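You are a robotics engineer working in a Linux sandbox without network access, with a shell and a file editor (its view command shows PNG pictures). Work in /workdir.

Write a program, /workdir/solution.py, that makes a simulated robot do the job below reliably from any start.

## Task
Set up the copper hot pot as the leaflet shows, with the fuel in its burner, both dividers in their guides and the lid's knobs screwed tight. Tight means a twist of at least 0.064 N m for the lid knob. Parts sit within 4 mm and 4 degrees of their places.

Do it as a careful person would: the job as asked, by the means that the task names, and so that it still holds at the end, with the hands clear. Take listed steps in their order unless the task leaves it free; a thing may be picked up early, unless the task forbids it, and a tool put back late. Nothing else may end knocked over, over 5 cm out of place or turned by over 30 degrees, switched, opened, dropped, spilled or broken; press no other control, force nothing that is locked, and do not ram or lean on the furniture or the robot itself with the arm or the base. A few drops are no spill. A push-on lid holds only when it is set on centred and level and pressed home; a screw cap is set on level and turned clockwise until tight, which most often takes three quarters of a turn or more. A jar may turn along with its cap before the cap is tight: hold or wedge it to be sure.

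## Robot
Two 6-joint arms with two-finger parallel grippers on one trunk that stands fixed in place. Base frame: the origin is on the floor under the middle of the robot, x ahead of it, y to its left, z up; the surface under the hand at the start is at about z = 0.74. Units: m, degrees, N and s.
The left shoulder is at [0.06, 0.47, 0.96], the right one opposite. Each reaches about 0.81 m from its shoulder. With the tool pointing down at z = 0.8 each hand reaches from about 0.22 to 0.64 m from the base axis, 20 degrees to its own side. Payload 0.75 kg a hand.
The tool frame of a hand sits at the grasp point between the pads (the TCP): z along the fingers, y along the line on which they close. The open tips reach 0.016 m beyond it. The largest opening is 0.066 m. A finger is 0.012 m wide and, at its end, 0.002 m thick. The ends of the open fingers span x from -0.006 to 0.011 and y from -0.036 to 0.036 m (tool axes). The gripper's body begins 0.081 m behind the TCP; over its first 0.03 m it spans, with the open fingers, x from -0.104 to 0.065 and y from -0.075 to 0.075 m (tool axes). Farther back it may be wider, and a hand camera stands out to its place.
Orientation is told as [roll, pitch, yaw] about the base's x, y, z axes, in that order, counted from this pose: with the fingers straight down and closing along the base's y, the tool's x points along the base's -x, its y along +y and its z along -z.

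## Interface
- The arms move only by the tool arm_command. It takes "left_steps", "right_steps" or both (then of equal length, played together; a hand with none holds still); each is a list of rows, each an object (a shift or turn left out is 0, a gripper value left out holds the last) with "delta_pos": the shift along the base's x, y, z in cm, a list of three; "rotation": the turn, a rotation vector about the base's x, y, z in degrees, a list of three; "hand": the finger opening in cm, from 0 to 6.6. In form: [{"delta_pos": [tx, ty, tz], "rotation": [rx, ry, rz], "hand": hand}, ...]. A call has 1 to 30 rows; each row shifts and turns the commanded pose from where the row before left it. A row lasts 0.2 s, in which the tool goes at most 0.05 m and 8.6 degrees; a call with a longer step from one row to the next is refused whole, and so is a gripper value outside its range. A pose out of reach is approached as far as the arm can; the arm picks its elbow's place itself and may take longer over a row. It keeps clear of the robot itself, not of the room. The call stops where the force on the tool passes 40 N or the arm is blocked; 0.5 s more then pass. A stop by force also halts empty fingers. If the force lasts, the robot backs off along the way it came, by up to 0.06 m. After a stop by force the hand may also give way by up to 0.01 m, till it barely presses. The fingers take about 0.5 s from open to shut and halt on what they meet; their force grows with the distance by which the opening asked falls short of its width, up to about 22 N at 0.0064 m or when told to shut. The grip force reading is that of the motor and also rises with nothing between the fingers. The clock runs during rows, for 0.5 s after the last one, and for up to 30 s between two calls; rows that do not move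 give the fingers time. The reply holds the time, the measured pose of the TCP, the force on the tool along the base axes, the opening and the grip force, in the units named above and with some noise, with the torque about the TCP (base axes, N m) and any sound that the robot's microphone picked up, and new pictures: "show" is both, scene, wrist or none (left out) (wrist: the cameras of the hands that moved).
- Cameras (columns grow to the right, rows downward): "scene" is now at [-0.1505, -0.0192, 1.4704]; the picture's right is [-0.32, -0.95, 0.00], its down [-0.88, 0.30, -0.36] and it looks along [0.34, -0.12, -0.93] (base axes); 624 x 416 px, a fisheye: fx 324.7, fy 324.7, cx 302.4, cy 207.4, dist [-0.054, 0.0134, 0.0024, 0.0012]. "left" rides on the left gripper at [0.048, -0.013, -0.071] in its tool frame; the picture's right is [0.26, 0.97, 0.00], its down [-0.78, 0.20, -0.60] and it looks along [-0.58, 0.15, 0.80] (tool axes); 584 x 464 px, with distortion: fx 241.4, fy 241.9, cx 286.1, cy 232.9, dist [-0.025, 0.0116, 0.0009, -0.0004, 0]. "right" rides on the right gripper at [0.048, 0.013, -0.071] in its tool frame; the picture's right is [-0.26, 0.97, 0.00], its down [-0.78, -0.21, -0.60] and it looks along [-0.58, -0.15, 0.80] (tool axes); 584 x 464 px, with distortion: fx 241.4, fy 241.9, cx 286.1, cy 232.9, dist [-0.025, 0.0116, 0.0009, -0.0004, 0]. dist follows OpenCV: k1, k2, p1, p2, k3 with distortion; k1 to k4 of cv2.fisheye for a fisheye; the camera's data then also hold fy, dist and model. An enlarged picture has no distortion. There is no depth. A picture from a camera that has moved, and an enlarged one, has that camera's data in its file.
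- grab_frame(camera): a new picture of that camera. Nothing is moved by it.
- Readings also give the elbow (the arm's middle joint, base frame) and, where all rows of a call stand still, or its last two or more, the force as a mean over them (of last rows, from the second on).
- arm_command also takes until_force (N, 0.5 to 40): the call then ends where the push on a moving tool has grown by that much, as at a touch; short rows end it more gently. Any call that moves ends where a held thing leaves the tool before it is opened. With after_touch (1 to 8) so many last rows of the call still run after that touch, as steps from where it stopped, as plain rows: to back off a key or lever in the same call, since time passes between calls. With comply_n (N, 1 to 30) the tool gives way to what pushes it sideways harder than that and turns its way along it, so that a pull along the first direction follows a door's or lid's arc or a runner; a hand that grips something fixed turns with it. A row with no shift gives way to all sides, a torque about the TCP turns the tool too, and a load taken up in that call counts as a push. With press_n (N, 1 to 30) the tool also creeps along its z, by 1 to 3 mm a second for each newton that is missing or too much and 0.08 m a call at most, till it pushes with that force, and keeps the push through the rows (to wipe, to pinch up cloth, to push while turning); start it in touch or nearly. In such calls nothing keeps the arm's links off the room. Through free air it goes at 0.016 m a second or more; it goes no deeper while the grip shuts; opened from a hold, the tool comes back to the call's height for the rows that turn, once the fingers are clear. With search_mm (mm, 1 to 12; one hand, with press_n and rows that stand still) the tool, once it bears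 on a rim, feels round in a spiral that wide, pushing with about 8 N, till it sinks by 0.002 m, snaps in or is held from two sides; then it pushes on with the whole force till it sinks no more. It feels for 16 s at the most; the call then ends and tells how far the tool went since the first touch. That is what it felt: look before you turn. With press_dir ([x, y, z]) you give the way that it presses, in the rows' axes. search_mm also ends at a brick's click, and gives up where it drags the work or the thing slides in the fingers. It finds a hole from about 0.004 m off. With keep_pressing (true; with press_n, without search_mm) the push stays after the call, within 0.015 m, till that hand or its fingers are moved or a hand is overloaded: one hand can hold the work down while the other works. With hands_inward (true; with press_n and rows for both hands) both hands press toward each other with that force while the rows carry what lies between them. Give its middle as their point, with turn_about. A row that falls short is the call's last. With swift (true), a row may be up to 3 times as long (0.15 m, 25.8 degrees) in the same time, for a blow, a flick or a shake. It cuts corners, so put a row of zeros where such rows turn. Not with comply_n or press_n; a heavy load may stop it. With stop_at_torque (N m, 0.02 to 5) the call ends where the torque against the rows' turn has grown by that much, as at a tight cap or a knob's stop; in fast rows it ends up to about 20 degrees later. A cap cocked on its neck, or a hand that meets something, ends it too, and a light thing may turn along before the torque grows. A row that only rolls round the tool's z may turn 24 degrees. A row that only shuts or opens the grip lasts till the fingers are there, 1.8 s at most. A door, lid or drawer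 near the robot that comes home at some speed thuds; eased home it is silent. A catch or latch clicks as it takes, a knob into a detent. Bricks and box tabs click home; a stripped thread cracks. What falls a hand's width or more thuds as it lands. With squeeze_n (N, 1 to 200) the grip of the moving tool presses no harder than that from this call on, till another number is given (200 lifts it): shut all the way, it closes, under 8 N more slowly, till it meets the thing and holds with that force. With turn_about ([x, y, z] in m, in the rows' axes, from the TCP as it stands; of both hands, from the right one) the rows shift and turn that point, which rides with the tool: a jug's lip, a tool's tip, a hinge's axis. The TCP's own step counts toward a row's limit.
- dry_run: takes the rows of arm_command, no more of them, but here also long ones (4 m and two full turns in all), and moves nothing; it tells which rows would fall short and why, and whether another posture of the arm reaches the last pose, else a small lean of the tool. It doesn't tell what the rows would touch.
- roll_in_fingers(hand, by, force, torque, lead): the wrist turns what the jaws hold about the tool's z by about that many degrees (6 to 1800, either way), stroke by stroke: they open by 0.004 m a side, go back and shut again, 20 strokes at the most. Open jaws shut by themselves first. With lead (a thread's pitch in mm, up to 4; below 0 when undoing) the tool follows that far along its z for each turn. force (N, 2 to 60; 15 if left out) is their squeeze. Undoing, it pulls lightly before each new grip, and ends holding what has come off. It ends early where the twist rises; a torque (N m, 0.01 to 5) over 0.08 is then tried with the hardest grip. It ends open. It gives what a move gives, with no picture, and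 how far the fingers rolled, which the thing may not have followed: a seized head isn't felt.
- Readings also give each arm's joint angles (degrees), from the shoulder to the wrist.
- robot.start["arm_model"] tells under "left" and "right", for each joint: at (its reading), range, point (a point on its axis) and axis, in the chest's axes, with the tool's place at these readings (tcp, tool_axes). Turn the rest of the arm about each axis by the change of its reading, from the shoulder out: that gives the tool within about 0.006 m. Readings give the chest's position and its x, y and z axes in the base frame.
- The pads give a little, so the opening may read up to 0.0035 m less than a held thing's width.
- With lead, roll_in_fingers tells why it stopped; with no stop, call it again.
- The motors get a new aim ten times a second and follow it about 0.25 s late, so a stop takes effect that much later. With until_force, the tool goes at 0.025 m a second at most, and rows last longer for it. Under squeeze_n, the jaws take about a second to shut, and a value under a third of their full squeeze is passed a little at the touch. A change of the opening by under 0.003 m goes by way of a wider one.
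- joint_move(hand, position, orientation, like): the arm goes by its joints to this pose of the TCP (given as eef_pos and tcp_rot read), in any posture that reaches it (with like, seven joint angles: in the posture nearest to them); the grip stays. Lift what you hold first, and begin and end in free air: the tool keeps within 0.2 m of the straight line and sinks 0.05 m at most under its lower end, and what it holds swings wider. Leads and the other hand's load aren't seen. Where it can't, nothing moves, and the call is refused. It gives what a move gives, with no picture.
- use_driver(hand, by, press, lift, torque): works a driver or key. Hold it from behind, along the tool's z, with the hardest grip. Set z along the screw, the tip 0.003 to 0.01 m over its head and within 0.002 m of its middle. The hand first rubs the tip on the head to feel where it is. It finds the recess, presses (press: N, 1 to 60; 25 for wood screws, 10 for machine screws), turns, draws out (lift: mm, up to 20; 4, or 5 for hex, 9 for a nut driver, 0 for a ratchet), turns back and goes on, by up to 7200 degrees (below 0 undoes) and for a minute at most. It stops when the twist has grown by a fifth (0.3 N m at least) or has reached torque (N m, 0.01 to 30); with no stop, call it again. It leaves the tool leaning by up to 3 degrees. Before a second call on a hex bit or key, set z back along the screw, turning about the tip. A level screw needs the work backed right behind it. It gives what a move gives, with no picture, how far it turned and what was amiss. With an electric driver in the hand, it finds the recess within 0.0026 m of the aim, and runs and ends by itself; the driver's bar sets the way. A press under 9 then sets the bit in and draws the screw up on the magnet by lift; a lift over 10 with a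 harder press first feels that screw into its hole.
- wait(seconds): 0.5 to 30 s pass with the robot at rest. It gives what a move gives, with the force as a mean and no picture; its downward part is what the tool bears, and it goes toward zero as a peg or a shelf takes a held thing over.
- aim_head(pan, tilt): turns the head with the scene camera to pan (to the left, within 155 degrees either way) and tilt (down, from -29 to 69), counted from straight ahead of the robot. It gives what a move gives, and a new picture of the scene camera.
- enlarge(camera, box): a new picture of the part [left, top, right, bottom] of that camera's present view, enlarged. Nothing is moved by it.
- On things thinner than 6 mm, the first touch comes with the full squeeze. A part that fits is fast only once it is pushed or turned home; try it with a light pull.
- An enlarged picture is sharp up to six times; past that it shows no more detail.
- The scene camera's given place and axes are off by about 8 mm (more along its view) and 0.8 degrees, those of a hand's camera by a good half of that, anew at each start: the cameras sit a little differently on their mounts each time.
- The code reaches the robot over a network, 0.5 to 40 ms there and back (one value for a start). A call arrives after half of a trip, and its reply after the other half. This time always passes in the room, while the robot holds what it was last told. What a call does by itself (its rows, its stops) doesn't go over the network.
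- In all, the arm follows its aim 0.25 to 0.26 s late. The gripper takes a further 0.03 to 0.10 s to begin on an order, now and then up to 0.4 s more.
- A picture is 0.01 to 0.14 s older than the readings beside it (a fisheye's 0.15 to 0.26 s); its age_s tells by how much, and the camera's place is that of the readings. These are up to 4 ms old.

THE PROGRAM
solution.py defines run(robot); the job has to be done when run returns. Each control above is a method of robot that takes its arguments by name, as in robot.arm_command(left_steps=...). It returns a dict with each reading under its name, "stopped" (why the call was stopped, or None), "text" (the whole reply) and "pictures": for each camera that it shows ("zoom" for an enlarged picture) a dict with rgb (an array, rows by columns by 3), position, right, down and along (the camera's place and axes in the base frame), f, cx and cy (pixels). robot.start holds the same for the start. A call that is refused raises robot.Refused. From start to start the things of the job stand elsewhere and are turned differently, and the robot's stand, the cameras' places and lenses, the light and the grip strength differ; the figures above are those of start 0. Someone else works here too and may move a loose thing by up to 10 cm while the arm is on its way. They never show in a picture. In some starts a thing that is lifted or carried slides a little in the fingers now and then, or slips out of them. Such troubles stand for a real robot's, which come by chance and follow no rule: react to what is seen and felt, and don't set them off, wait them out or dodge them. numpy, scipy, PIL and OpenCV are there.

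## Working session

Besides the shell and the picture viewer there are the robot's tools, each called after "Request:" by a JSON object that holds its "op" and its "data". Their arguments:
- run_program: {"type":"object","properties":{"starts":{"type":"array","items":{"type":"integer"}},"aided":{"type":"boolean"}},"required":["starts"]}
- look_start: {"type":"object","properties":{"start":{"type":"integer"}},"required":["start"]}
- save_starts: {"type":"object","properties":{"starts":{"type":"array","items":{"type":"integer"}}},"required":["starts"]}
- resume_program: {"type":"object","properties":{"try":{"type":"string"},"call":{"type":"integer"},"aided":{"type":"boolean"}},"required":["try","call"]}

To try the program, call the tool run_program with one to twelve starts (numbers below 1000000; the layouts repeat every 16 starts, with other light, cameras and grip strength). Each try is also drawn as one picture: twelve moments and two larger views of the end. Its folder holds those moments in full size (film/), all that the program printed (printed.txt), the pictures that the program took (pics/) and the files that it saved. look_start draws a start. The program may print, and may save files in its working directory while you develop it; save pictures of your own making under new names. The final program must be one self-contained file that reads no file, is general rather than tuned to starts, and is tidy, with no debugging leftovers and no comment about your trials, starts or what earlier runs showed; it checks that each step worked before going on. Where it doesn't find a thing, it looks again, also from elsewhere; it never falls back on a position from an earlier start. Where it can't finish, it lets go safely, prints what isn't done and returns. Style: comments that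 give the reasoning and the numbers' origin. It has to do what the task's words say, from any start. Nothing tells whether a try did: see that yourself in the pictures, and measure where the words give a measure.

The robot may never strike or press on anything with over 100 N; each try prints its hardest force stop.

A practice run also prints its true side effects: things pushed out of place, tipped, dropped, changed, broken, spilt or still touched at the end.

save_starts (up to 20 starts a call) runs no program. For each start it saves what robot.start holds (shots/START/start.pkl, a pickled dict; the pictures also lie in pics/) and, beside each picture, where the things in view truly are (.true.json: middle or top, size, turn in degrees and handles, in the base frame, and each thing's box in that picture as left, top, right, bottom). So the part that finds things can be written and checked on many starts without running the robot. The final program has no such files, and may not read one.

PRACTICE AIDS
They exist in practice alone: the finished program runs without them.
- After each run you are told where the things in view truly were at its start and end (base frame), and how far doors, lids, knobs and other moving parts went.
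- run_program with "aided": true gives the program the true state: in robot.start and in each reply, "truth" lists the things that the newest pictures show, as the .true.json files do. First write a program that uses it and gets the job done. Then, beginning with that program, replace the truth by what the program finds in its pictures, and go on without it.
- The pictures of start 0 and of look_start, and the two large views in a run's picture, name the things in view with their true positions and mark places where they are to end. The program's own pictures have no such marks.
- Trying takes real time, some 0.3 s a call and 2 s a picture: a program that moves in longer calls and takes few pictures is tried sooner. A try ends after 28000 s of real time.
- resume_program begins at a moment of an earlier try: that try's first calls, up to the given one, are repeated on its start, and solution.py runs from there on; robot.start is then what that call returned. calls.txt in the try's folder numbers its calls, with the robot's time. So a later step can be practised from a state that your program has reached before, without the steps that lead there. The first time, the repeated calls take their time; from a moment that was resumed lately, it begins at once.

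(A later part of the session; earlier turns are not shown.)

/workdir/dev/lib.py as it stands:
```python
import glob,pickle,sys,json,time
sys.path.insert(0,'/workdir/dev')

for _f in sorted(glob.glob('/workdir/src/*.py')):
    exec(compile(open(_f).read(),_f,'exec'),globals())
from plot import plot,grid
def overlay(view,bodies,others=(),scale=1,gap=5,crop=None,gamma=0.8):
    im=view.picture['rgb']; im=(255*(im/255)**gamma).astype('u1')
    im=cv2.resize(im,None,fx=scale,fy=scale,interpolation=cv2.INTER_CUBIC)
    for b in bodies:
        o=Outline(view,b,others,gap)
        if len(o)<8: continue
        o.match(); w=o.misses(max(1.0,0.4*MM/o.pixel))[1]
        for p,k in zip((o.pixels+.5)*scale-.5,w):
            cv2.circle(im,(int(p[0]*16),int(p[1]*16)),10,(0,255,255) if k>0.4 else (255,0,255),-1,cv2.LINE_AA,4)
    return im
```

```bash
cd /workdir && ls runs/021_start0 | grep -v -E '^(pre|shot|truth)_' | head -50; cat runs/021_start0/log.txt | cut -c1-190 | head -330
```

```text
calls.txt
film
film.png
log.txt
pics
printed.txt
solution.py
state_0036_85.8.pkl
state_0057_122.1.pkl
state_0058_123.2.pkl
state_0091_178.3.pkl
state_0121_224.4.pkl
state_0166_280.3.pkl
state_0200_340.8.pkl
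state_0235_390.5.pkl
state_0286_454.8.pkl
state_0333_528.8.pkl
state_0387_604.3.pkl
state_0420_648.7.pkl
state_0462_716.2.pkl
state_0492_773.8.pkl
state_0546_851.8.pkl
state_0576_903.9.pkl
trace.pkl
16    look hand[7.1 -2.2 1.8] 2.6d
18    look hand[1.3 -1.0 0.3] 0.3d
20    look hand[-0.6 1.1 0.8] 0.2d
22    look hand[-1.1 0.1 -0.2] 0.2d
24    look hand[0.5 0.1 -0.1] 0.3d
27    look hand[14.4 5.0 0.2] 4.4d
29    look hand[0.9 2.1 1.2] 0.4d
31    look hand[-5.7 0.3 0.1] 0.3d
33    look hand[0.1 -0.8 -0.4] 0.3d
35    look hand[0.4 -0.1 0.8] 0.1d
36 STEP base t=86 real=197 cpu=34
36   take left base [382.9 25.9 739.9] -115/10
39    look hand[-0.3 -0.2 -0.1] 0.4d | base m0.89 d[-0.1 -0.5 0.1]
41    look hand[-0.0 -0.6 -0.2] 0.1d | base m0.81 d[-0.0 -0.1 -0.0]
43    settle True 2 [-0.1 0.0 0.6] 0.1d
45    look hand[0.2 0.2 0.1] 0.2d | base m0.80 d[0.0 0.3 -0.0]
47    settle True 2 [0.2 -0.5 0.8] 0.5d
48    grip 0.0 -> 4.3
52    grip 16.5 -> 16.0
56    look hand[0.3 0.4 0.9] 0.4d | base m0.91/0.93 d[-0.6 -0.6 0.5] | base m0.91/0.93 tilt0.1
57 STEP base t=122 real=259 cpu=37
58 STEP cup t=123 real=261 cpu=37
58   take right cup [313.7 -127.7 744.8] -18/10
62    look hand[-0.2 0.5 0.2] 0.3d | cup m0.81 d[0.1 0.2 0.4]
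64    look hand[0.2 -0.5 0.1] 0.3d | cup m0.69 d[-0.1 -0.1 -0.1]
65    settle True 1 [0.0 0.6 0.7] 0.3d
67    look hand[-0.0 0.1 -0.1] 0.0d | cup m0.54 d[0.0 -0.2 0.1]
70    settle True 3 [-0.5 -0.2 0.7] 0.2d
71    grip 0.0 -> 49.5
73    look hand[-0.2 0.2 0.4] 0.1d | cup m0.59 tilt0.2 dh[0.2 0.1 -0.1] 0.3d
73   lower cup on base True [327.8 54.4 746.5]
76    look hand[0.5 0.7 0.4] 0.2d | base m0.87/0.83 d[0.4 -0.1 -0.3] | cup m0.65/0.51 tilt0.4 dh[0.0 -0.0 0.2] 0.4d rel[-0.3 1.5 43.9] err[-0.3 0.5 -0.1] tt0
79    look hand[-0.4 -0.2 0.7] 0.1d | base m0.84/0.83 d[-0.4 -0.2 0.5] | cup m0.65/0.47 tilt0.1 dh[-0.1 -0.1 -0.0] 0.2d rel[0.5 0.1 22.6] err[0.5 0.1 -0.4] tt0
84    look hand[-0.2 -0.1 0.1] 0.1d | base m0.82/0.81 d[-0.0 -0.0 0.1] | cup m0.62/0.42 tilt0.1 dh[0.2 -0.2 -0.2] 0.4d rel[0.3 0.5 13.1] err[0.3 -0.5 0.1] tt0
86    grip 64.0 -> 63.6
90    look hand[0.7 0.3 -0.0] 0.2d | cup m0.63/0.80 d[0.8 0.2 -1.0] | cup m0.63/0.80 tilt0.3
90   confirm cup [0.7 -0.4 -0.3] tilt 0.4 yaw -31.4
91 STEP tablet t=178 real=359 cpu=44
91   take right tablet [298.9 -196.0 745.0] 16/-10
93    look hand[-0.2 -0.2 0.5] 0.2d | tablet m0.82 d[0.3 0.1 -0.4]
95    look hand[0.1 -0.1 -0.0] 0.1d | tablet m0.82 d[-0.2 0.0 0.2]
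97    look hand[-0.2 -0.0 -0.1] 0.1d | tablet m0.78 d[0.1 -0.0 0.1]
98    settle True 1 [0.0 -0.6 0.4] 0.1d
99    grip 0.0 -> 38.2
101    look hand[0.1 0.1 -0.2] 0.2d | tablet m0.73 tilt0.9 dh[-0.6 -0.0 0.5] 0.9d
101   lower tablet on cup True [328.9 54.8 750.2]
104    look hand[0.0 -0.0 0.3] 0.1d | cup m0.85/0.75 d[-0.7 -0.3 0.2] | tablet m0.85/0.85 tilt0.8 dh[0.3 0.0 -1.0] 0.9d rel[0.7 -0.0 49.1] err[-0.3 -0.0 0.1] tt1
107    look hand[0.3 0.2 0.1] 0.2d | cup m0.90/0.80 d[0.3 0.1 -0.1] | tablet m0.90/0.75 tilt0.2 dh[0.0 0.1 0.1] 0.3d rel[0.9 -0.6 27.1] err[-0.1 0.4 0.1] tt0
108    settle True 1 [0.1 -0.1 -0.3] 0.2d
110    look hand[0.1 0.7 1.1] 0.1d | cup m0.87/0.79 d[0.1 -0.1 0.0] | tablet m0.86/0.74 tilt0.3 dh[-0.1 -0.1 0.1] 0.3d rel[0.2 0.5 28.2] err[0.2 0.5 -0.8] tt0
113    look hand[-0.1 0.2 0.3] 0.6d | cup m0.85/0.79 d[-0.1 0.1 -0.1] | tablet m0.86/0.69 tilt0.9 dh[0.1 -0.2 0.2] 0.8d rel[0.4 0.3 16.8] err[-0.6 0.3 -0.2] tt0
115    grip 51.5 -> 51.5
120    look hand[0.5 0.1 0.0] 0.2d | tablet m0.61/0.60 d[-0.1 -0.3 -0.3] | tablet m0.61/0.60 tilt7.3
120   confirm tablet [-0.1 -0.3 -0.1] tilt 7.0 yaw 89.5
121 STEP ring t=224 real=444 cpu=49
121   take right ring [383.2 -148.4 745.1] -18/10
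123    look hand[0.3 0.0 -0.1] 0.2d | ring m0.80 d[2.4 1.0 0.0]
125    look hand[0.6 0.8 0.3] 0.4d | ring m0.78 d[-0.1 -0.1 0.0]
126    settle True 1 [-0.9 0.2 0.9] 0.1d
128    look hand[0.0 -0.2 -0.0] 0.1d | ring m0.73 d[-0.1 -0.2 0.0]
131    settle True 3 [0.2 -0.1 0.9] 0.2d
132    grip 0.0 -> 31.2
134    look hand[-0.1 -0.2 0.7] 0.3d | ring m0.72 tilt1.1 dh[-0.2 0.1 -0.4] 0.6d
134   lower ring on cup True [328.9 54.9 767.1]
137    look hand[0.0 0.2 0.6] 0.2d | cup m0.56/0.67 d[-0.3 -0.3 0.0] | ring m0.68/0.79 tilt0.8 dh[0.0 -0.0 0.3] 0.1d rel[-0.2 -0.1 45.3] err[-0.2 -0.1 0.3] tt1
140    look hand[-0.1 0.3 -0.3] 0.0d | cup m0.57/0.39 d[0.5 -0.6 -0.1] | ring m0.67/0.84 tilt0.3 dh[-0.0 0.0 -0.0] 0.1d rel[1.1 0.5 27.2] err[-0.9 1.5 0.2] tt0
142    settle True 2 [-0.1 0.0 -1.1] 0.3d
144    look hand[0.2 0.1 0.3] 0.1d | cup m0.51/0.26 d[-0.3 0.8 0.1] | ring m0.67/0.86 tilt0.1 dh[0.0 -0.0 0.0] 0.1d rel[0.5 -0.7 27.6] err[-0.5 0.3 0.6] tt0
148    settle True 4 [-0.0 0.3 0.6] 0.4d
150    look hand[0.0 -0.4 -0.1] 0.1d | cup m0.59/0.35 d[-0.9 -0.7 0.1] | ring m0.67/0.85 tilt0.1 dh[0.0 -0.0 -0.0] 0.1d rel[0.9 0.6 28.9] err[0.9 0.6 -0.1] tt0
151    settle True 1 [-0.6 -0.2 0.5] 0.3d
153    look hand[0.0 0.4 0.2] 0.1d | cup m0.40/0.39 d[0.8 -0.1 -0.0] | ring m0.66/0.84 tilt0.1 dh[-0.0 0.0 0.0] 0.1d rel[-1.3 0.4 29.2] err[-0.3 1.4 0.2] tt0
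155    settle True 2 [-0.2 -0.1 -0.5] 0.1d
159    look hand[0.3 0.1 0.7] 0.1d | cup m0.59/0.28 d[-0.2 1.1 -0.0] | ring m0.66/0.87 tilt0.3 dh[0.2 -0.0 -0.1] 0.7d rel[0.7 -0.6 19.3] err[-0.3 0.4 0.3] tt1
161    grip 45.0 -> 45.2
165    look hand[-0.6 -0.3 0.7] 0.2d | ring m0.80/0.86 d[-0.6 -0.2 0.5] | ring m0.80/0.86 tilt0.0
165   confirm ring [0.4 -0.7 0.5] tilt 0.1 yaw 47.0
166 STEP stand t=280 real=572 cpu=55
166   take left stand [327.9 382.4 744.9] -71/0
170    look hand[0.5 -0.7 0.4] 0.3d | stand m0.83 d[-0.0 -0.4 0.0]
172    look hand[-0.0 0.2 -0.0] 0.2d | stand m0.68 d[0.1 -0.1 0.0]
175    settle True 3 [-0.5 0.2 -0.3] 0.3d
177    look hand[0.2 -0.1 -0.5] 0.1d | stand m0.69 d[0.2 -0.2 0.2]
179    settle True 2 [-0.1 -0.2 0.3] 0.2d
180    grip 0.0 -> 2.7
182    look hand[-0.0 0.1 0.1] 0.1d | stand m0.77 tilt0.9 dh[1.0 0.6 1.2] 0.7d
182   lower stand on base True [327.7 54.0 746.6]
186    look hand[0.1 0.0 0.4] 0.2d | base m0.91/0.92 d[0.2 0.2 -0.2] | stand m0.75/0.82 tilt0.7 dh[0.2 0.1 -0.1] 0.1d rel[0.4 2.5 81.4] err[0.4 -0.5 0.4] tt1
189    look hand[0.1 0.3 -0.1] 0.2d | base m0.84/0.85 d[0.3 0.2 -0.4] | stand m0.60/0.72 tilt0.3 dh[-0.2 -0.0 0.5] 0.3d rel[1.2 -0.3 42.6] err[0.2 -0.3 0.6] tt0
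193    look hand[-0.4 0.2 0.5] 0.1d | base m0.89/0.90 d[-0.2 -0.3 0.5] | stand m0.70/0.76 tilt0.1 dh[-0.2 0.0 -0.2] 0.3d rel[0.6 -1.0 32.3] err[-0.4 -0.0 0.3] tt0
195    grip 15.6 -> 16.0
199    look hand[-0.0 0.5 0.1] 0.4d | stand m0.70/0.78 d[0.2 -0.1 -0.4] | stand m0.70/0.78 tilt0.1
199   confirm stand [-0.3 -1.3 -0.5] tilt 0.1 yaw 2.8
200 STEP pot t=341 real=707 cpu=64
200   take left pot [503.7 289.3 745.0] -76/0
202    look hand[0.2 -0.4 0.4] 0.1d | pot m0.83 d[0.3 -0.0 0.0]
204    look hand[-0.0 -0.1 -0.4] 0.1d | pot m0.84 d[0.0 -0.1 0.1]
205    settle True 1 [-0.3 -0.5 0.1] 0.2d
207    look hand[0.1 0.1 0.3] 0.0d | pot m0.81 d[0.0 0.1 -0.0]
212    settle True 5 [-0.4 -0.3 0.0] 0.2d
213    grip 0.0 -> 47.2
215    look hand[0.1 -0.2 0.2] 0.1d | pot m0.78 tilt0.1 dh[-0.2 0.3 -0.1] 0.2d
215   lower pot on stand True [328.7 53.1 805.7]
218    look hand[1.7 -0.2 -1.7] 0.2d | stand m0.00/0.46 d[-1.0 0.7 0.1] | pot m0.83/0.76 tilt0.3 dh[-0.0 -0.1 -0.0] 0.1d rel[2.0 -0.5 112.2] err[3.0 -0.5 -1.8] tt0
221    look hand[-1.3 -0.0 0.8] 0.1d | stand m0.00/0.75 d[0.2 0.4 -0.1] | pot m0.83/0.76 tilt0.2 dh[0.0 -0.0 0.0] 0.1d rel[0.5 -1.6 97.1] err[1.5 -0.6 -0.9] tt0
222    settle True 1 [0.3 -0.1 0.7] 0.1d
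224    look hand[0.3 -0.2 0.0] 0.1d | stand m0.00/0.75 d[-0.1 -0.1 -0.0] | pot m0.83/0.76 tilt0.0 dh[-0.0 -0.0 -0.0] 0.0d rel[0.8 -0.3 96.5] err[1.8 -1.3 -0.5] tt0
228    look hand[0.0 0.2 0.5] 0.0d | stand m0.00/0.00 d[0.0 0.0 0.0] | pot m0.83/0.76 tilt0.1 dh[0.4 -0.3 -0.0] 0.3d rel[1.1 -0.2 85.0] err[2.1 -1.2 -1.0] tt0
230    grip 61.5 -> 61.2
234    look hand[0.8 0.5 -1.3] 0.1d | pot m0.61/0.82 d[0.4 0.1 -0.8] | pot m0.61/0.82 tilt0.1
234   confirm pot [-0.3 1.4 -0.8] tilt 0.1 yaw -0.2
235 STEP divider t=390 real=835 cpu=69
235   take left divider [303.3 212.7 744.9] -90/10
237    look hand[-0.9 -0.9 1.6] 0.4d | divider m0.74 d[-0.5 -0.6 -0.0]
239    look hand[-0.5 0.6 0.3] 0.4d | divider m0.73 d[-0.4 -0.6 -0.1]
241    settle True 2 [0.9 0.1 1.1] 0.2d
243    look hand[-0.2 0.4 -0.4] 0.2d | divider m0.72 d[-0.0 -0.0 -0.0]
255    settle True 12 [-0.5 0.1 -0.1] 0.4d
256    grip 0.0 -> 3.1
258    look hand[0.2 -0.0 0.1] 0.3d | divider m0.76 tilt1.8 dh[0.5 -0.0 -0.2] 1.4d
258   lower divider on pot True [338.3 105.1 817.1]
261    look hand[0.8 -0.6 -0.7] 0.1d | pot m0.78/0.81 d[0.7 -0.6 -0.9] | divider m0.80/0.83 tilt0.9 dh[-0.6 -0.3 -0.6] 1.3d rel[8.9 50.7 99.3] err[-0.1 -0.3 -0.7] tt1
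264    look hand[0.6 0.1 -0.3] 0.1d | pot m0.78/0.78 d[0.3 0.2 -0.3] | divider m0.80/0.61 tilt0.5 dh[0.5 -0.2 -0.6] 0.6d rel[11.0 51.2 14.5] err[0.0 0.2 -0.5] tt0
269    settle True 5 [-0.1 -0.1 -0.0] 0.2d
271    look hand[-0.3 0.1 0.0] 0.1d | pot m0.79/0.78 d[-0.0 -0.0 0.0] | divider m0.80/0.63 tilt0.5 dh[-0.3 -0.1 -0.0] 0.5d rel[10.5 50.2 12.1] err[-0.5 0.2 -0.9] tt1
272    settle True 1 [0.0 -0.2 -0.1] 0.3d
274    look hand[-0.0 0.0 -0.1] 0.0d | pot m0.79/0.78 d[0.0 0.0 -0.0] | divider m0.77/0.62 tilt0.2 dh[0.0 -0.0 -0.1] 0.1d rel[10.9 50.3 12.0] err[-0.1 0.3 -0.0] tt1
277    look hand[0.2 -0.5 -0.2] 0.2d | pot m0.79/0.78 d[0.2 -0.1 0.0] | divider m0.73/0.54 tilt1.0 dh[-0.8 -0.1 -0.1] 1.3d rel[10.8 49.4 1.0] err[-0.2 0.4 0.0] tt0
281    grip 16.0 -> 16.0
285    look hand[-0.7 -0.3 1.2] 0.1d | divider m0.66/0.63 d[-0.3 -3.2 1.7] | divider m0.66/0.63 tilt1.1
285   confirm divider [-3.2 -0.9 0.8] tilt 1.2 yaw 0.5
286 STEP divider t=455 real=993 cpu=75
286   take left divider [358.6 211.2 745.2] -91/10
288    look hand[-0.2 -0.1 0.0] 0.3d | divider m0.68 d[0.1 -0.4 -0.2]
290    look hand[-0.1 0.2 -0.0] 0.2d | divider m0.65 d[-0.0 -0.2 0.0]
292    look hand[0.2 0.0 -0.1] 0.1d | divider m0.71 d[-0.1 -0.0 0.1]
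295    settle True 3 [-0.6 -0.2 0.3] 0.3d
296    grip 0.0 -> 3.1
298    look hand[-0.3 0.3 0.3] 0.3d | divider m0.79 tilt0.6 dh[0.4 0.0 -0.3] 0.7d
298   lower divider on pot True [318.1 4.3 816.5]
302    look hand[-0.2 0.3 -0.5] 0.4d | pot m0.78/0.77 d[1.2 -1.3 -0.7] | divider m0.73/0.75 tilt1.8 dh[0.3 -0.3 -0.3] 0.6d rel[-13.7 -50.5 108.0] err[-0.7 -0.5 -1.0] tt1
305    look hand[0.4 -0.1 -0.1] 0.5d | pot m0.79/0.73 d[-0.1 -0.0 0.2] | divider m0.73/0.61 tilt0.4 dh[-0.0 -0.0 -0.1] 0.3d rel[-12.4 -50.3 9.6] err[-1.4 -0.3 -0.4] tt1
313    settle False 8 [1.1 -1.2 0.7] 0.4d
315    look hand[-0.0 -0.0 0.2] 0.1d | pot m0.77/0.73 d[0.0 0.0 -0.0] | divider m0.77/0.56 tilt0.3 dh[-0.0 -0.0 -0.0] 0.1d rel[-10.2 -51.3 13.0] err[-1.2 -0.3 -1.0] tt0
318    settle True 3 [0.0 0.3 0.1] 0.2d
320    look hand[-0.0 0.2 0.2] 0.1d | pot m0.79/0.73 d[-0.0 0.0 -0.0] | divider m0.75/0.64 tilt1.0 dh[0.2 0.1 -0.3] 1.2d rel[-11.5 -50.3 12.5] err[-1.5 -0.3 -0.5] tt1
323    look hand[0.6 -0.1 -0.1] 0.1d | pot m0.78/0.73 d[0.4 0.1 -0.4] | divider m0.65/0.58 tilt0.4 dh[-0.2 -0.1 0.2] 0.5d rel[-11.6 -50.7 -1.0] err[-1.6 -0.7 -1.0] tt1
327    grip 16.0 -> 16.0
332    look hand[0.7 0.1 0.0] 0.2d | divider m0.60/0.67 d[0.3 0.4 -0.4] | divider m0.60/0.67 tilt0.8
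332   confirm divider [1.2 0.3 -0.8] tilt 0.7 yaw 0.5
333 STEP lid t=529 real=1164 cpu=81
333   take right lid [500.5 -296.5 745.2] -60/-10
336    look hand[0.3 0.3 0.2] 0.3d | lid m0.89 d[0.2 0.1 -0.1]
338    look hand[0.1 0.2 0.0] 0.2d | lid m0.87 d[-0.2 0.0 -0.0]
340    look hand[-0.0 -0.1 0.0] 0.2d | lid m0.78 d[0.1 0.1 0.0]
349    settle True 9 [0.4 -0.3 0.3] 0.1d
350    grip 0.0 -> 59.3
352    look hand[0.1 0.0 0.1] 0.1d | lid m0.79 tilt0.2 dh[-0.1 -0.0 0.1] 0.1d
352   lower lid on pot True [330.5 52.8 857.2]
356    look hand[0.1 -0.2 -0.2] 0.2d | pot m0.70/0.69 d[-0.4 -0.1 0.2] | lid m0.73/0.81 tilt0.0 dh[-0.0 -0.1 0.0] 0.1d rel[0.7 -0.2 82.0] err[0.7 0.8 -1.0] tt0
359    look hand[0.1 -0.2 0.3] 0.1d | pot m0.76/0.72 d[0.0 0.2 0.5] | lid m0.71/0.77 tilt0.3 dh[0.0 0.0 0.0] 0.0d rel[0.7 1.0 55.3] err[0.7 0.0 -0.7] tt0
361    settle True 2 [-0.2 -0.5 0.3] 0.4d
363    look hand[0.1 0.7 0.2] 0.1d | pot m0.76/0.72 d[-0.0 0.0 -0.1] | lid m0.73/0.78 tilt0.0 dh[-0.0 -0.0 0.0] 0.0d rel[-0.1 0.2 55.2] err[-0.1 0.2 -0.8] tt0
366    look hand[-0.2 -0.4 0.1] 0.2d | pot m0.89/0.75 d[0.1 -0.1 -0.1] | lid m0.74/0.78 tilt0.2 dh[-0.0 -0.0 -0.0] 0.1d rel[2.4 -1.2 41.8] err[0.4 -0.2 -1.2] tt0
368    settle True 2 [-0.5 -0.3 -1.5] 0.2d
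370    look hand[0.3 0.1 0.0] 0.1d | pot m0.91/0.70 d[0.4 0.3 -0.2] | lid m0.74/0.76 tilt0.1 dh[0.0 0.0 -0.0] 0.0d rel[-0.5 -0.4 39.5] err[0.5 0.6 -0.5] tt0
373    look hand[-0.6 -0.1 0.5] 0.2d | pot m0.81/0.65 d[-0.6 -0.4 0.3] | lid m0.73/0.76 tilt0.2 dh[0.1 -0.1 0.1] 0.1d rel[-0.1 -0.8 17.3] err[-0.1 0.2 -0.7] tt0
374    settle True 1 [-0.2 0.3 0.4] 0.2d
376    look hand[0.2 -0.0 -0.0] 0.0d | pot m0.80/0.66 d[0.1 0.1 -0.0] | lid m0.73/0.76 tilt0.2 dh[-0.0 0.0 0.0] 0.0d rel[-0.0 0.2 17.7] err[-0.0 0.2 -0.3] tt0
380    look hand[-0.0 -0.1 0.5] 0.0d | pot m0.77/0.63 d[0.3 0.3 0.3] | lid m0.72/0.80 tilt0.1 dh[-0.2 -0.1 -0.3] 0.9d rel[-0.1 1.0 8.3] err[-0.1 -0.0 -0.7] tt0
382    grip 66.0 -> 65.9
386    look hand[0.3 -0.2 -0.4] 0.3d | lid m0.68/0.85 d[0.3 0.0 0.2] | lid m0.68/0.85 tilt0.1
386   confirm lid [1.1 0.0 0.5] tilt 0.1 yaw -0.5
387 STEP knob t=604 real=1346 cpu=87
387   take right knob [544.9 -10.8 739.9] 30/30
389    look hand[0.2 0.2 0.5] 0.1d | knob m0.74 d[-0.3 1.0 0.0]
391    look hand[-0.1 -0.1 0.1] 0.1d | knob m0.68 d[0.1 0.2 0.0]
394    settle True 3 [0.7 0.5 2.6] 0.3d
396    look hand[0.5 0.6 1.7] 0.3d | knob m0.66 d[0.0 -0.0 -0.0]
400    settle True 4 [-0.1 -0.3 -0.8] 0.1d
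401    grip 0.0 -> 23.4
403    look hand[0.1 0.3 0.3] 0.1d | knob m0.62 tilt0.2 dh[-0.1 -0.2 -0.3] 0.2d
403   lower knob on lid False [360.6 6.1 873.8]
406    look hand[0.0 0.1 -0.2] 0.1d | lid m0.78/0.84 d[0.1 -0.0 0.3] | knob m0.55/0.78 tilt0.7 dh[0.4 0.2 -1.1] 0.1d rel[31.4 -47.2 34.8] err[-0.6 -0.2 -0.2] tt1
409    look hand[-0.0 0.0 0.2] 0.1d | lid m0.73/0.85 d[-0.3 -0.1 0.3] | knob m0.51/0.74 tilt0.2 dh[0.0 -0.0 0.1] 0.2d rel[31.0 -48.2 18.6] err[-0.0 -0.2 -0.4] tt0
413    look hand[0.4 -0.2 0.0] 0.1d | lid m0.72/0.85 d[0.3 0.1 -0.2] | knob m0.53/0.74 tilt0.5 dh[0.2 0.0 -0.1] 0.4d rel[31.8 -46.6 14.2] err[-0.2 -0.6 -0.8] tt1
415    grip 36.5 -> 36.7
419    look hand[0.1 0.1 -0.3] 0.2d | knob m0.55/0.70 d[0.0 0.2 0.1] | knob m0.55/0.70 tilt0.3
420 STEP knob t=649 real=1446 cpu=92
420   take left knob [362.7 8.3 874.2] -73/0
425    look hand[-0.7 -0.4 1.2] 0.1d | knob m0.64 d[-0.2 0.2 0.0]
427    look hand[0.4 -0.2 0.0] 0.2d | knob m0.54 d[-0.2 0.2 0.0]
430    settle True 3 [-0.1 -0.1 -2.1] 0.3d
432    look hand[-0.0 0.3 -0.3] 0.0d | knob m0.58 d[0.0 -0.2 -0.3]
435    settle True 3 [0.7 -0.1 0.4] 0.2d
436    grip 0.0 -> 23.4
438    look hand[0.1 -0.1 0.3] 0.1d | knob m0.63 tilt0.2 dh[0.3 0.2 -0.3] 0.3d
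438   lower knob on lid True [385.2 41.8 874.1]
441    look hand[0.6 0.1 0.1] 0.3d | lid m0.77/0.85 d[0.8 -0.2 -0.0] | knob m0.53/0.65 tilt0.3 dh[-0.0 -0.1 0.0] 0.1d rel[55.7 -12.4 45.9] err[0.7 -0.4 -1.1] tt0
444    look hand[-0.1 0.4 0.1] 0.2d | lid m0.82/0.86 d[0.0 0.0 -0.0] | knob m0.58/0.55 tilt0.8 dh[0.2 0.1 -0.1] 0.3d rel[55.2 -10.3 27.2] err[0.2 -0.3 -0.8] tt1
449    settle True 5 [0.1 0.1 -1.0] 0.2d
451    look hand[-0.3 0.1 0.2] 0.1d | lid m0.81/0.86 d[-0.0 0.0 0.0] | knob m0.59/0.57 tilt0.5 dh[0.1 0.1 -0.0] 0.3d rel[55.0 -12.2 28.0] err[0.0 -0.2 -1.0] tt0
455    look hand[-0.1 -0.3 0.5] 0.4d | lid m0.76/0.85 d[0.8 -1.1 1.4] | knob m0.56/0.59 tilt0.8 dh[0.1 0.1 -1.6] 0.6d rel[55.3 -12.2 17.8] err[0.3 -0.2 -0.2] tt1
457    grip 36.5 -> 36.7
461    look hand[-0.2 -0.6 0.7] 0.2d | knob m0.57/0.69 d[0.2 -1.1 0.0] | knob m0.57/0.69 tilt0.4
461   confirm knob [-0.2 0.3 2.3] tilt 0.4 yaw 60.2
462 STEP knob t=716 real=1582 cpu=99
462   take right knob [639.3 -307.2 739.8] 16/10
465    look hand[0.3 0.3 0.7] 0.1d | knob m0.71 d[-0.2 -0.4 0.1]
467    look hand[0.1 0.0 0.2] 0.3d | knob m0.63 d[-0.0 0.1 0.0]
469    settle True 2 [0.6 0.3 -0.6] 0.2d
471    look hand[0.1 0.1 0.1] 0.1d | knob m0.60 d[0.1 0.0 0.0]
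472    grip 0.0 -> 23.8
474    look hand[-0.1 0.0 -0.1] 0.0d | knob m0.48 tilt0.4 dh[-0.1 -0.0 -0.2] 0.1d
474   lower knob on lid False [283.3 22.3 874.2]
478    look hand[0.5 -0.2 0.2] 0.2d | lid m0.81/0.79 d[0.3 0.1 -0.2] | knob m0.44/0.35 tilt0.2 dh[-0.2 -0.2 0.7] 0.1d rel[-48.2 -31.4 72.9] err[0.8 -0.4 -1.1] tt1
481    look hand[-0.4 -0.0 0.1] 0.3d | lid m0.72/0.62 d[-0.3 -0.1 0.3] | knob m0.34/0.17 tilt0.8 dh[0.1 0.0 0.1] 0.4d rel[-48.2 -28.9 16.7] err[0.8 0.1 -1.3] tt1
485    look hand[-0.1 0.1 0.0] 0.1d | lid m0.73/0.68 d[0.0 0.0 -0.2] | knob m0.26/0.08 tilt0.9 dh[0.3 -0.0 -0.7] 1.0d rel[-47.7 -28.7 13.7] err[0.3 0.3 -1.3] tt0
487    grip 36.5 -> 36.7
491    look hand[-1.6 0.2 -0.4] 0.7d | knob m0.61/0.68 d[-1.0 -0.3 0.6] | knob m0.61/0.68 tilt0.4
492 STEP knob t=774 real=1705 cpu=106
492   take left knob [282.3 23.5 874.8] -118/0
497    look hand[-0.8 0.7 0.1] 0.1d | knob m0.53 d[-0.1 1.1 -0.2]
499    look hand[0.2 0.0 -0.0] 0.1d | knob m0.53 d[-0.1 0.2 -0.1]
501    settle True 2 [-0.2 -0.2 1.6] 0.2d
503    look hand[-0.0 -0.0 0.0] 0.2d | knob m0.56 d[0.1 -0.3 -0.1]
505    settle True 2 [-0.1 0.6 0.2] 0.1d
506    grip 0.0 -> 23.4
508    look hand[0.3 0.5 -0.1] 0.3d | knob m0.56 tilt0.1 dh[-0.1 0.2 0.2] 0.5d
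508   lower knob on lid True [275.1 66.2 874.0]
511    look hand[0.4 -0.4 0.6] 0.2d | lid m0.75/0.82 d[0.8 -1.4 0.2] | knob m0.47/0.52 tilt0.5 dh[-0.3 0.2 1.2] 0.4d rel[-55.6 12.7 47.0] err[1.4 -0.3 -1.0] tt0
514    look hand[-0.2 0.1 -0.4] 0.2d | lid m0.75/0.76 d[-0.3 -0.2 0.0] | knob m0.46/0.45 tilt0.1 dh[0.1 -0.1 -0.5] 0.2d rel[-55.0 13.3 29.2] err[1.0 0.3 -0.8] tt0
518    settle True 4 [-0.0 -0.3 0.1] 0.3d
520    look hand[0.0 0.2 0.0] 0.0d | lid m0.77/0.79 d[-0.0 -0.0 -0.0] | knob m0.49/0.44 tilt0.4 dh[-0.0 0.1 0.2] 0.3d rel[-55.3 11.7 28.8] err[0.7 -0.3 -1.2] tt1
522    settle True 2 [-0.1 0.2 -1.0] 0.1d
524    look hand[0.2 -0.3 -0.3] 0.0d | lid m0.75/0.75 d[-0.0 -0.0 0.0] | knob m0.47/0.45 tilt0.2 dh[0.1 -0.1 -0.3] 0.2d rel[-55.1 13.2 28.0] err[0.9 0.2 -1.0] tt0
530    settle True 6 [0.1 -0.3 -0.2] 0.3d
532    look hand[-0.1 0.0 0.4] 0.1d | lid m0.74/0.78 d[-0.0 0.0 0.0] | knob m0.47/0.44 tilt0.1 dh[-0.1 0.1 0.3] 0.3d rel[-55.3 11.7 28.8] err[0.7 -0.3 -1.2] tt0
535    settle True 3 [0.4 -0.0 0.4] 0.1d
539    look hand[0.1 0.1 -0.1] 0.1d | lid m0.75/0.73 d[0.3 -0.1 -0.0] | knob m0.38/0.37 tilt0.5 dh[0.5 0.1 -0.9] 0.6d rel[-55.2 12.7 16.0] err[0.8 -0.3 -1.0] tt0
541    grip 36.5 -> 36.7
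545    look hand[-0.1 0.1 -0.1] 0.1d | knob m0.64/0.62 d[0.3 0.2 2.2] | knob m0.64/0.62 tilt0.2
545   confirm knob [0.3 0.4 2.4] tilt 0.1 yaw 13.8
546 STEP pipe t=852 real=1877 cpu=116
546   take right pipe [322.8 -282.0 744.9] -49/10
549    look hand[-0.0 -0.2 0.1] 0.1d | pipe m0.87 d[-0.1 -0.2 0.1]
551    look hand[0.5 0.6 -0.2] 0.3d | pipe m0.78 d[-0.1 -0.2 0.0]
552    settle True 1 [0.5 -0.1 0.6] 0.2d
554    look hand[-0.2 -0.2 -0.4] 0.1d | pipe m0.73 d[0.1 -0.2 0.0]
555    settle True 1 [-0.3 0.1 -0.4] 0.2d
556    grip 0.0 -> 48.4
558    look hand[0.2 -0.0 -0.0] 0.0d | pipe m0.72 tilt0.5 dh[0.1 -0.2 0.0] 0.2d
558   lower pipe on pot True [330.6 52.9 912.1]
562    look hand[0.0 -0.2 -2.1] 0.2d | pot m0.59/0.59 d[-0.5 -0.2 0.1] | pipe m0.70/0.71 tilt0.2 dh[0.2 -0.0 -0.0] 0.1d rel[1.9 0.1 99.0] err[0.9 0.1 -1.0] tt0
565    look hand[0.3 0.1 0.3] 0.1d | pot m0.55/0.61 d[0.6 0.3 0.1] | pipe m0.71/0.65 tilt0.4 dh[-0.0 -0.0 -0.0] 0.1d rel[0.0 -0.7 90.5] err[1.0 0.3 -1.5] tt0
569    look hand[-0.0 0.4 0.0] 0.1d | pot m0.56/0.66 d[-0.3 -0.2 -0.3] | pipe m0.72/0.53 tilt0.3 dh[0.4 0.2 -0.6] 0.5d rel[-0.3 -0.3 72.3] err[0.7 0.7 -0.7] tt0
571    grip 62.0 -> 62.0
575    look hand[0.1 -0.6 -0.3] 0.3d | pipe m0.61/0.78 d[0.4 0.1 -0.7] | pipe m0.61/0.78 tilt0.2
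575   confirm pipe [-0.6 -0.1 -1.0] tilt 0.3 yaw 45.8
576 STEP cap t=904 real=1997 cpu=122
576   take right cap [335.1 -477.2 740.0] -30/-20
579    look hand[0.1 0.0 0.1] 0.2d | cap m0.90 d[-0.0 -0.2 0.0]
581    look hand[0.2 -0.1 -0.3] 0.2d | cap m0.90 d[-0.1 0.1 0.0]
583    look hand[0.5 0.0 0.1] 0.1d | cap m0.85 d[-0.0 -0.0 -0.0]
586    settle True 3 [0.2 0.2 -0.1] 0.3d
587    grip 0.0 -> 12.9
589    look hand[0.0 -0.0 0.1] 0.0d | cap m0.80 tilt0.4 dh[0.3 0.1 -0.2] 0.5d
589   lower cap on pipe True [330.1 52.0 955.3]
593    look hand[0.6 0.2 -0.4] 0.3d | pipe m0.00/0.71 d[-1.4 -0.1 0.0] | cap m0.78/0.84 tilt0.4 dh[-0.2 -0.1 0.3] 0.2d rel[2.4 -1.2 61.5] err[1.4 -0.2 -0.5] tt0
596    look hand[-0.3 -0.0 -0.2] 0.1d | pipe m0.00/0.64 d[-0.6 -0.1 -0.1] | cap m0.82/0.83 tilt0.9 dh[0.0 0.0 -0.2] 0.2d rel[-0.3 1.3 39.9] err[1.7 0.3 -1.1] tt1
598    settle True 2 [0.2 0.2 1.1] 0.2d
600    look hand[-0.2 -0.4 0.2] 0.1d | pipe m0.00/0.59 d[0.5 -0.0 0.1] | cap m0.82/0.85 tilt1.2 dh[0.0 -0.0 -0.0] 0.1d rel[0.3 -0.1 43.7] err[1.3 -0.1 -0.3] tt1
604    look hand[0.2 -0.1 0.1] 0.2d | pipe m0.00/0.52 d[-0.1 -0.0 -0.2] | cap m0.82/0.87 tilt0.1 dh[-0.1 0.2 -0.6] 0.6d rel[0.9 0.0 31.4] err[1.9 0.0 -0.6] tt0
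606    grip 25.5 -> 25.7
610    look hand[-2.5 0.1 0.7] 1.2d | cap m0.82/0.86 d[-0.8 -0.3 0.2] | cap m0.82/0.86 tilt0.1
610   confirm cap [0.0 0.3 0.9] tilt 0.3 yaw 15.1
```

View /workdir/start0/pics/000_scene.png

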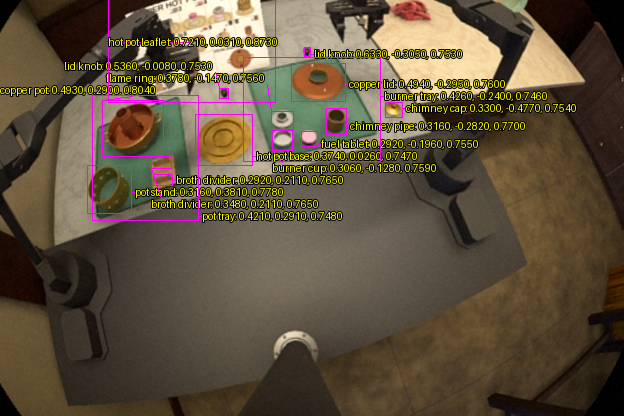

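```bash
cd /workdir/dev && cat t_survey.py sv.py t_plan.py layouts.py; free -m; /usr/bin/time -v python t_survey.py 0 1 2>&1 | grep -E 'Maximum res|Elapsed|^[0-9]' ; python - <<'EOF'
import resource
import numpy, cv2
from scipy import ndimage
from scipy.spatial import ConvexHull
from scipy.spatial.transform import Rotation
print(resource.getrusage(0).ru_maxrss/1024)
EOF
df -h /workdir | tail -1; du -sh /workdir/runs /workdir/runs/021_start0
```

```text
from sv import *
cams=pickle.load(open('cams015.pkl','rb'))
class Fake:
    def aim_head(s,**k): pass
    def grab_frame(s,camera): return dict(getattr(s,'rep',{}),pictures={camera:s.next})
    def arm_command(s,**k): return dict(s.rep,stopped=None,pictures={'left':s.next,'right':s.next})
def setup(s):
    r=Fake(); r.start,truth,r.next,tiles,looks=load(s); arms=[Arm(r,h) for h in ('left','right')]
    for a in arms: a.hand.T=a.forward(a.rest)
    T=Table(r,arms); H=T.head.T.copy(); T.finder=lambda lo,hi:Finder(overhead([View(t,T.head,inverse(H)@told_pose(t)) for t in tiles],lo,hi))
    T.survey(); return r,T,arms,truth,looks
if __name__=='__main__':
  for s in STARTS[int(sys.argv[1]):int(sys.argv[2])]:
    t0=time.time(); r,T,arms,truth,looks=setup(s); W=cams[s]@inverse(T.head.T); B=true_parts(truth); e=[]
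    for p in T.known:
        b=min((b for b in B if b.kind is p.kind),key=lambda b:length(b.at-p.at)); e.append(length(apply(W,p.centre)-b.centre)/MM)
        if not p.kind.is_round and abs(wrapped(yaw_of(W@p.T)-yaw_of(b.T),np.pi))>1.5*DEG: print('YAW',p.kind.name,wrapped(yaw_of(W@p.T)-yaw_of(b.T),np.pi)/DEG)
    print(s,'lost',[p.kind.name for p in T.parts if p.lost],len(T.trays),len(T.furniture),'tilt %.2f maxerr %.1f'%(tilt_of(W)/DEG,max(e)),'edge %.3f'%(.35-T.into_table([.35,.05])),T.edge[:,0,1].min().round(2),T.edge[:,0,1].max().round(2),'%.0fs'%(time.time()-t0)); t0=time.time(); out=''
    for h,rep,r.next in looks:
        a=arms[h=='right']; a.note(rep); r.rep=rep; T0=a.hand.T; v=T.look(a); d=twist_between(T0,a.hand.T)
        out+='%.2f:%.0f/%.1f '%(matched(outlines_of([(v[0],p) for p in T.known if length(p.at-a.hand.at)<.4],T.screens)),length(d[:3])/MM,length(d[3:])/DEG)
    print('   ',out,'%.0fs'%(time.time()-t0))
from lib import *
KN={'base':BASE,'cup':CUP,'tablet':FUEL,'ring':RING,'stand':STAND,'pot':POT,'divider':DIVIDER,'lid':LID,'pipe':PIPE,'cap':CAP,'knob':KNOB}
STARTS=[19,22,24,26,27,28,29,30]
def load(s): return pickle.load(open(f'/workdir/runs/015_start{s}/survey.pkl','rb'))
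def Ttrue(t): return pose([*t['centre'][:2],t['centre'][2]-t['size'][2]/2],rot_z(t['yaw']*DEG))
def true_parts(truth): return [Part(KN[t['name'].split()[-1]],Ttrue(t)) for t in truth if t['name'].split()[-1] in KN]
def mosaic(s):
    st,truth,p,tiles,looks=load(s); cam=Body(told_pose(p))
    return overhead([View(t,cam,inverse(cam.T)@told_pose(t)) for t in tiles],(0.14,-0.68),(0.88,0.74)),truth,p
if __name__=='__main__':
    ims=[]
    for s in STARTS:
        t=time.time(); v,truth,p=mosaic(s); ims.append(cv2.resize(v.picture['rgb'],None,fx=.3,fy=.3,interpolation=cv2.INTER_AREA))
    print(time.time()-t,p['rgb'].shape,p['f'],p['cx'],p['cy'])
    grid(ims,3,'/workdir/pics/m.png')
from layouts import *
def desc(T): return '%d/%d'%(round(np.arctan2(-T[0,1],T[1,1])/DEG),round(np.arcsin(-T[2,0])/DEG))
class FH:
    def pick(s,arm,part,grasp): s.part=part; s.out+=' %s%s(%s)'%(arm.side[0].upper(),part.kind.name.split()[-1],desc(part.T@grasp))
    def place(s,arm,goal): s.part.T=goal.T; s.out+='' if goal.is_seat else '>lid' if goal.parent else '>(%.2f,%.2f)'%tuple(goal.T[:2,3])
    def drag(s,arm,part,grasp,pull): s.out+=' %sdrag%.0f(%s)'%(arm.side[0].upper(),length(pull)/MM,desc(part.T@grasp)); part.T=shifted(part.T,pull)
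for s in range(int(sys.argv[1]),int(sys.argv[2])):
    T=layout(s); H=FH(); H.out=''; J=Job(T,H); t=time.time()
    def mv(part,price,arm,grasp,goal): H.pick(arm,part,grasp); H.place(arm,goal); part.seated=goal.is_seat; H.out+='%.1f'%price
    J.move=mv
    try:
        for k in range(30):
            p=next((p for p in T.parts if not p.seated),None)
            if p is None: break
            J.step(p)
    except Trouble as e: H.out+=' FAIL '+str(e)
    print(s,H.out,'%.0fs'%(time.time()-t),flush=True)
from sv import *
class Fake:
    def aim_head(s,**k): pass
    def grab_frame(s,camera): return {'pictures':{camera:s.start['pictures']['scene']}}
_arms=None
def things(s):
    seen={}
    for c in ['scene','left','right']:
        for t in json.load(open(f'/workdir/shots/{s}/pics/000_{c}.true.json'))['things']: seen[(t['name'],tuple(t['centre']))]=t
    return list(seen.values())
def layout(s):
    global _arms
    r=Fake(); r.start=pickle.load(open(f'/workdir/shots/0/start.pkl','rb'))
    _arms=_arms or [Arm(r,h) for h in ('left','right')]
    T=Table(r,_arms); th=things(s); B=true_parts(th)
    for p in T.parts:
        b=next((b for b in B if b.kind is p.kind),None)
        if b: B.remove(b); p.T=p.anchor=b.T; p.lost=False
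    mk=lambda k,t:Part(k,pose([*t['centre'][:2],TABLE],rot_z((t['yaw']+90)*DEG)))
    T.trays=[mk(TRAY,t) for t in th if 'tray' in t['name']]
    if s==9: T.trays.append(Part(TRAY,pose([0.464,0.37,TABLE],rot_z(-2*DEG))))
    D=[p for p in T.known if p.kind is DIVIDER]
    T.furniture=[PLATE,Part(RACK,pose((D[0].at+D[1].at)/2,rot_z(yaw_of(D[0].T)+np.pi/2)))]
    rt=min(T.trays,key=lambda t:t.at[1])
    T.furniture.append(Part(LEAFLET,pose([{6:.868,8:.81,3:.778,10:.786,11:.85,13:.82}.get(s,.80),.06,TABLE])))
    e={6:.273,11:.281,13:.278}.get(s,.23); y=rt.at[1]+.28
    T.edge=np.array([[e,y-.6],[e,y+.6],[1,y+.6],[1,y-.6]],np.float32)[:,None]
    return T
def draw(T,extra=(),lines=()):
    im=np.full((260,440,3),255,'u1'); f=lambda P:np.c_[(0.72-P[:,1])*320,(0.92-P[:,0])*320].astype(int)
    C={'green':(170,220,180),'brass':(200,170,0),'copper':(210,110,50),'steel':(130,130,150),'pink':(255,120,180),'black':(0,0,0),'wood':(220,180,120),'paper':(230,230,230)}
    cv2.polylines(im,[f(T.edge[:,0])],True,(0,0,0))
    for b in T.trays+T.furniture+T.known:
        P=f(apply(b.T,b.kind.fine_skin)); P=P[(P>=0).all(1)&(P<[440,260]).all(1)]; im[P[:,1],P[:,0]]=C[b.kind.colour]
    for c,r in extra: cv2.circle(im,tuple(f(np.array([c]))[0].tolist()),int(r*320),(255,0,0))
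    for l in lines: cv2.polylines(im,[f(np.array(l))],False,(0,0,255))
    return im
if __name__=='__main__':
    ims=[]
    for s in range(16):
        T=layout(s); J=Job(T,None); t=time.time(); site=J.choose_site()
        print(s,[p.kind.name for p in T.parts if p.lost],site[:2].round(3),'drag %.0f'%(length(site-J.base.at)/MM),[round(length((site-a.shoulder)[:2]),3).item() for a in T.arms],[p.kind.name for p in J.in_the_way(site)],'%.1fs'%(time.time()-t))
        ims.append(draw(T,[(site,.08),(site,.155)])); cv2.putText(ims[-1],str(s),(5,20),0,.7,(0,0,0))
    grid(ims,4,'/workdir/pics/l.png')
               total        used        free      shared  buff/cache   available
Mem:            3984         303        3719          13         171        3680
Swap:              0           0           0
77.8359375
/dev/vda        252G  3.2G   78G   4% /
1.7G	/workdir/runs
```

```bash
cd /workdir && sed -n 1,75p runs/023_start0/log.txt | cut -c1-150; tail -22 runs/021_start5/log.txt | cut -c1-200; sed -n 192,202p runs/021_start5/calls.txt | cut -c1-200
```

```text
546   take left knob [276.0 65.3 874.2] 27/0
548    look hand[-0.8 0.6 0.0] 0.2d | knob m0.69 d[-0.3 0.9 0.3]
550    look hand[-0.0 -0.0 -0.6] 0.4d | knob m0.67 d[-0.5 -0.1 0.3]
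552    look hand[-0.3 -0.0 0.0] 0.3d | knob m0.61 d[-0.1 -0.2 0.2]
555    settle True 3 [0.1 0.6 -0.3] 0.0d
556    grip 0.0 -> 23.4
557    grip 0.0 -> 24.2
559    grip 31.0 -> 31.2
561    grip 0.0 -> 24.2
563    grip 31.0 -> 31.2
565    grip 0.0 -> 24.2
567    grip 31.0 -> 31.2
569    grip 0.0 -> 24.2
571    grip 31.0 -> 31.2
573    grip 0.0 -> 24.2
575    grip 31.0 -> 31.2
577    grip 0.0 -> 24.2
579    grip 31.0 -> 31.2
581    grip 0.0 -> 24.2
583    grip 31.0 -> 31.6
585    grip 0.0 -> 24.2
587    grip 31.0 -> 31.2
589    grip 0.0 -> 24.2
591    grip 31.0 -> 31.2
593    grip 0.0 -> 24.2
595    grip 31.0 -> 31.2
597    grip 0.0 -> 24.2
599    grip 31.0 -> 31.2
601    grip 0.0 -> 24.2
603    grip 31.0 -> 31.2
605    grip 0.0 -> 24.6
605 shut 3 tz -0.03 lag -0.55 op 24.6 2.8 yaw 27.4 ([0.874, 0.901], 6.0) -102.0
606    turn tz -0.01 lag -0.34 op 24.6 2.7 yaw 7.5 ([0.874, 0.901], -6.0) -102.0
607    turn tz -0.02 lag -0.37 op 24.6 2.1 yaw -12.5 ([0.874, 0.901], -22.0) -103.0
608    turn tz 0.04 lag 0.05 op 24.6 2.4 yaw -32.2 ([0.874, 0.901], -41.0) -104.0
609    turn tz 0.09 lag 0.22 op 24.6 2.0 yaw -52.3 ([0.874, 0.901], -60.0) -104.0
610    wait {'left_contact_force': [-3.7, 7.3, 0.4], 'left_mean force': [-4.55, 7.18, 0.12], 'left_torque': [-0.35, -0.04, 0.09], 'left_gripper_force'
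611    grip 31.0 -> 31.6
613    grip 0.0 -> 24.6
613 shut 3 tz 0.01 lag -0.45 op 24.6 4.2 yaw 27.4 ([0.874, 0.901], -58.0) -101.0
614    turn tz 0.05 lag 0.05 op 24.6 3.8 yaw 7.7 ([0.874, 0.901], -77.0) -102.0
615    turn tz 0.04 lag 0.05 op 24.2 4.3 yaw -12.3 ([0.874, 0.901], -96.0) -102.0
616    turn tz 0.11 lag 0.39 op 24.2 3.8 yaw -32.1 ([0.874, 0.901], -108.0) -103.0
617    turn tz 0.1 lag -0.09 op 24.6 2.1 yaw -52.7 ([0.874, 0.901], -111.0) -104.0
618    wait {'left_contact_force': [-1.2, 1.1, 0.2], 'left_mean force': [-0.75, 0.75, 0.34], 'left_torque': [-0.13, 0.06, 0.11], 'left_gripper_force':
619    grip 31.0 -> 31.6
621    grip 0.0 -> 24.6
621 shut 4 tz 0.0 lag -0.60 op 24.6 4.9 yaw 27.2 ([0.874, 0.901], -110.0) -103.0
622    turn tz 0.16 lag 0.52 op 24.2 4.6 yaw 8.2 ([0.874, 0.901], -111.0) -103.0
623    turn tz 0.08 lag 0.26 op 24.2 4.4 yaw -12.2 ([0.874, 0.901], -111.0) -104.0
624    turn tz 0.03 lag 0.27 op 24.2 4.5 yaw -32.3 ([0.874, 0.901], -112.0) -105.0
625    turn tz 0.03 lag 0.27 op 24.2 4.3 yaw -52.4 ([0.874, 0.901], -114.0) -106.0
626    wait {'left_contact_force': [-0.5, 0.7, -0.2], 'left_mean force': [0.06, -0.47, 0.52], 'left_torque': [-0.28, -0.18, 0.05], 'left_gripper_force
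627    grip 31.0 -> 31.2
629    grip 0.0 -> 24.2
629 shut 6 tz 0.08 lag -0.38 op 24.2 5.7 yaw 27.1 ([0.874, 0.901], -111.0) -104.0
630    turn tz 0.11 lag 0.16 op 24.2 5.9 yaw 7.7 ([0.874, 0.901], -112.0) -104.0
631    turn tz 0.12 lag 0.29 op 24.2 5.5 yaw -12.3 ([0.874, 0.901], -113.0) -104.0
632    turn tz 0.01 lag 0.19 op 24.2 5.2 yaw -32.6 ([0.874, 0.901], -115.0) -105.0
633    turn tz 0.06 lag 0.11 op 24.2 5.7 yaw -52.7 ([0.874, 0.901], -118.0) -107.0
634    wait {'left_contact_force': [2.6, -4.0, 0.5], 'left_mean force': [2.07, -4.1, 0.6], 'left_torque': [0.21, 0.19, 0.05], 'left_gripper_force': 5.
635    grip 31.0 -> 31.2
637    grip 0.0 -> 24.2
637 shut 8 tz 0.01 lag -0.20 op 24.2 6.6 yaw 27.1 ([0.875, 0.902], -114.0) -103.0
638    turn tz 0.14 lag 0.14 op 24.2 6.6 yaw 7.6 ([0.874, 0.901], -113.0) -103.0
639    turn tz 0.06 lag 0.47 op 24.2 6.7 yaw -12.4 ([0.874, 0.901], -116.0) -103.0
640    turn tz 0.08 lag 0.38 op 24.2 7.2 yaw -32.6 ([0.874, 0.901], -119.0) -106.0
641    turn tz 0.1 lag -0.01 op 24.2 6.7 yaw -52.9 ([0.874, 0.901], -121.0) -107.0
642    wait {'left_contact_force': [-0.6, -2.2, -0.3], 'left_mean force': [0.09, -1.58, 0.26], 'left_torque': [-0.24, -0.16, 0.08], 'left_gripper_forc
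643    grip 31.0 -> 30.4
645    grip 0.0 -> 23.8
645 shut 12 tz 0.04 lag -0.35 op 23.8 10.4 yaw 26.9 ([0.874, 0.901], -118.0) -104.0
646    turn tz 0.12 lag 0.59 op 24.2 11.8 yaw 7.8 ([0.874, 0.901], -128.0) -104.0
647    turn tz 0.09 lag 0.44 op 23.8 10.3 yaw -12.5 ([0.874, 0.901], -129.0) -104.0
648    turn tz 0.19 lag 0.82 op 23.8 10.8 yaw -32.2 ([0.874, 0.901], -130.0) -105.0
  File "/workdir/dev/harness.py", line 48, in g
    try: out=f(self,*a,**k); return out
             ~^^^^^^^^^^^^^
  File "/workdir/src/70_handling.py", line 127, in lower
    self.travel(arm, over(depth + 15 * MM))
    ~~~~~~~~~~~^^^^^^^^^^^^^^^^^^^^^^^^^^^^
  File "/workdir/src/70_handling.py", line 36, in travel
    self.go(arm, goal, opening)
    ~~~~~~~^^^^^^^^^^^^^^^^^^^^
  File "/workdir/src/70_handling.py", line 27, in go
    arm.glide(*poses, step=(26 if arm.held else 40) * MM, opening=opening)
    ~~~~~~~~~^^^^^^^^^^^^^^^^^^^^^^^^^^^^^^^^^^^^^^^^^^^^^^^^^^^^^^^^^^^^^
  File "/workdir/src/40_arm.py", line 265, in glide
    self.play(aims + [aims[-1], path[-1] - self.sag(path[-1])], opening)
    ~~~~~~~~~^^^^^^^^^^^^^^^^^^^^^^^^^^^^^^^^^^^^^^^^^^^^^^^^^^^^^^^^^^^
  File "/workdir/dev/harness.py", line 48, in g
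    try: out=f(self,*a,**k); return out
             ~^^^^^^^^^^^^^
  File "/workdir/src/40_arm.py", line 250, in play
    raise Trouble(f"the {self.side} arm was {self.reply['stopped']}")
lib.Trouble: the right arm was stopped in row 12 (right hand): the held thing left the tool; the commanded pose is now the measured one

192 321.6 s arm_command
193 323.6 s arm_command
194 324.3 s arm_command
195 325.4 s arm_command
196 326.6 s arm_command
197 328.7 s arm_command
198 329.4 s arm_command
199 332.8 s arm_command
```

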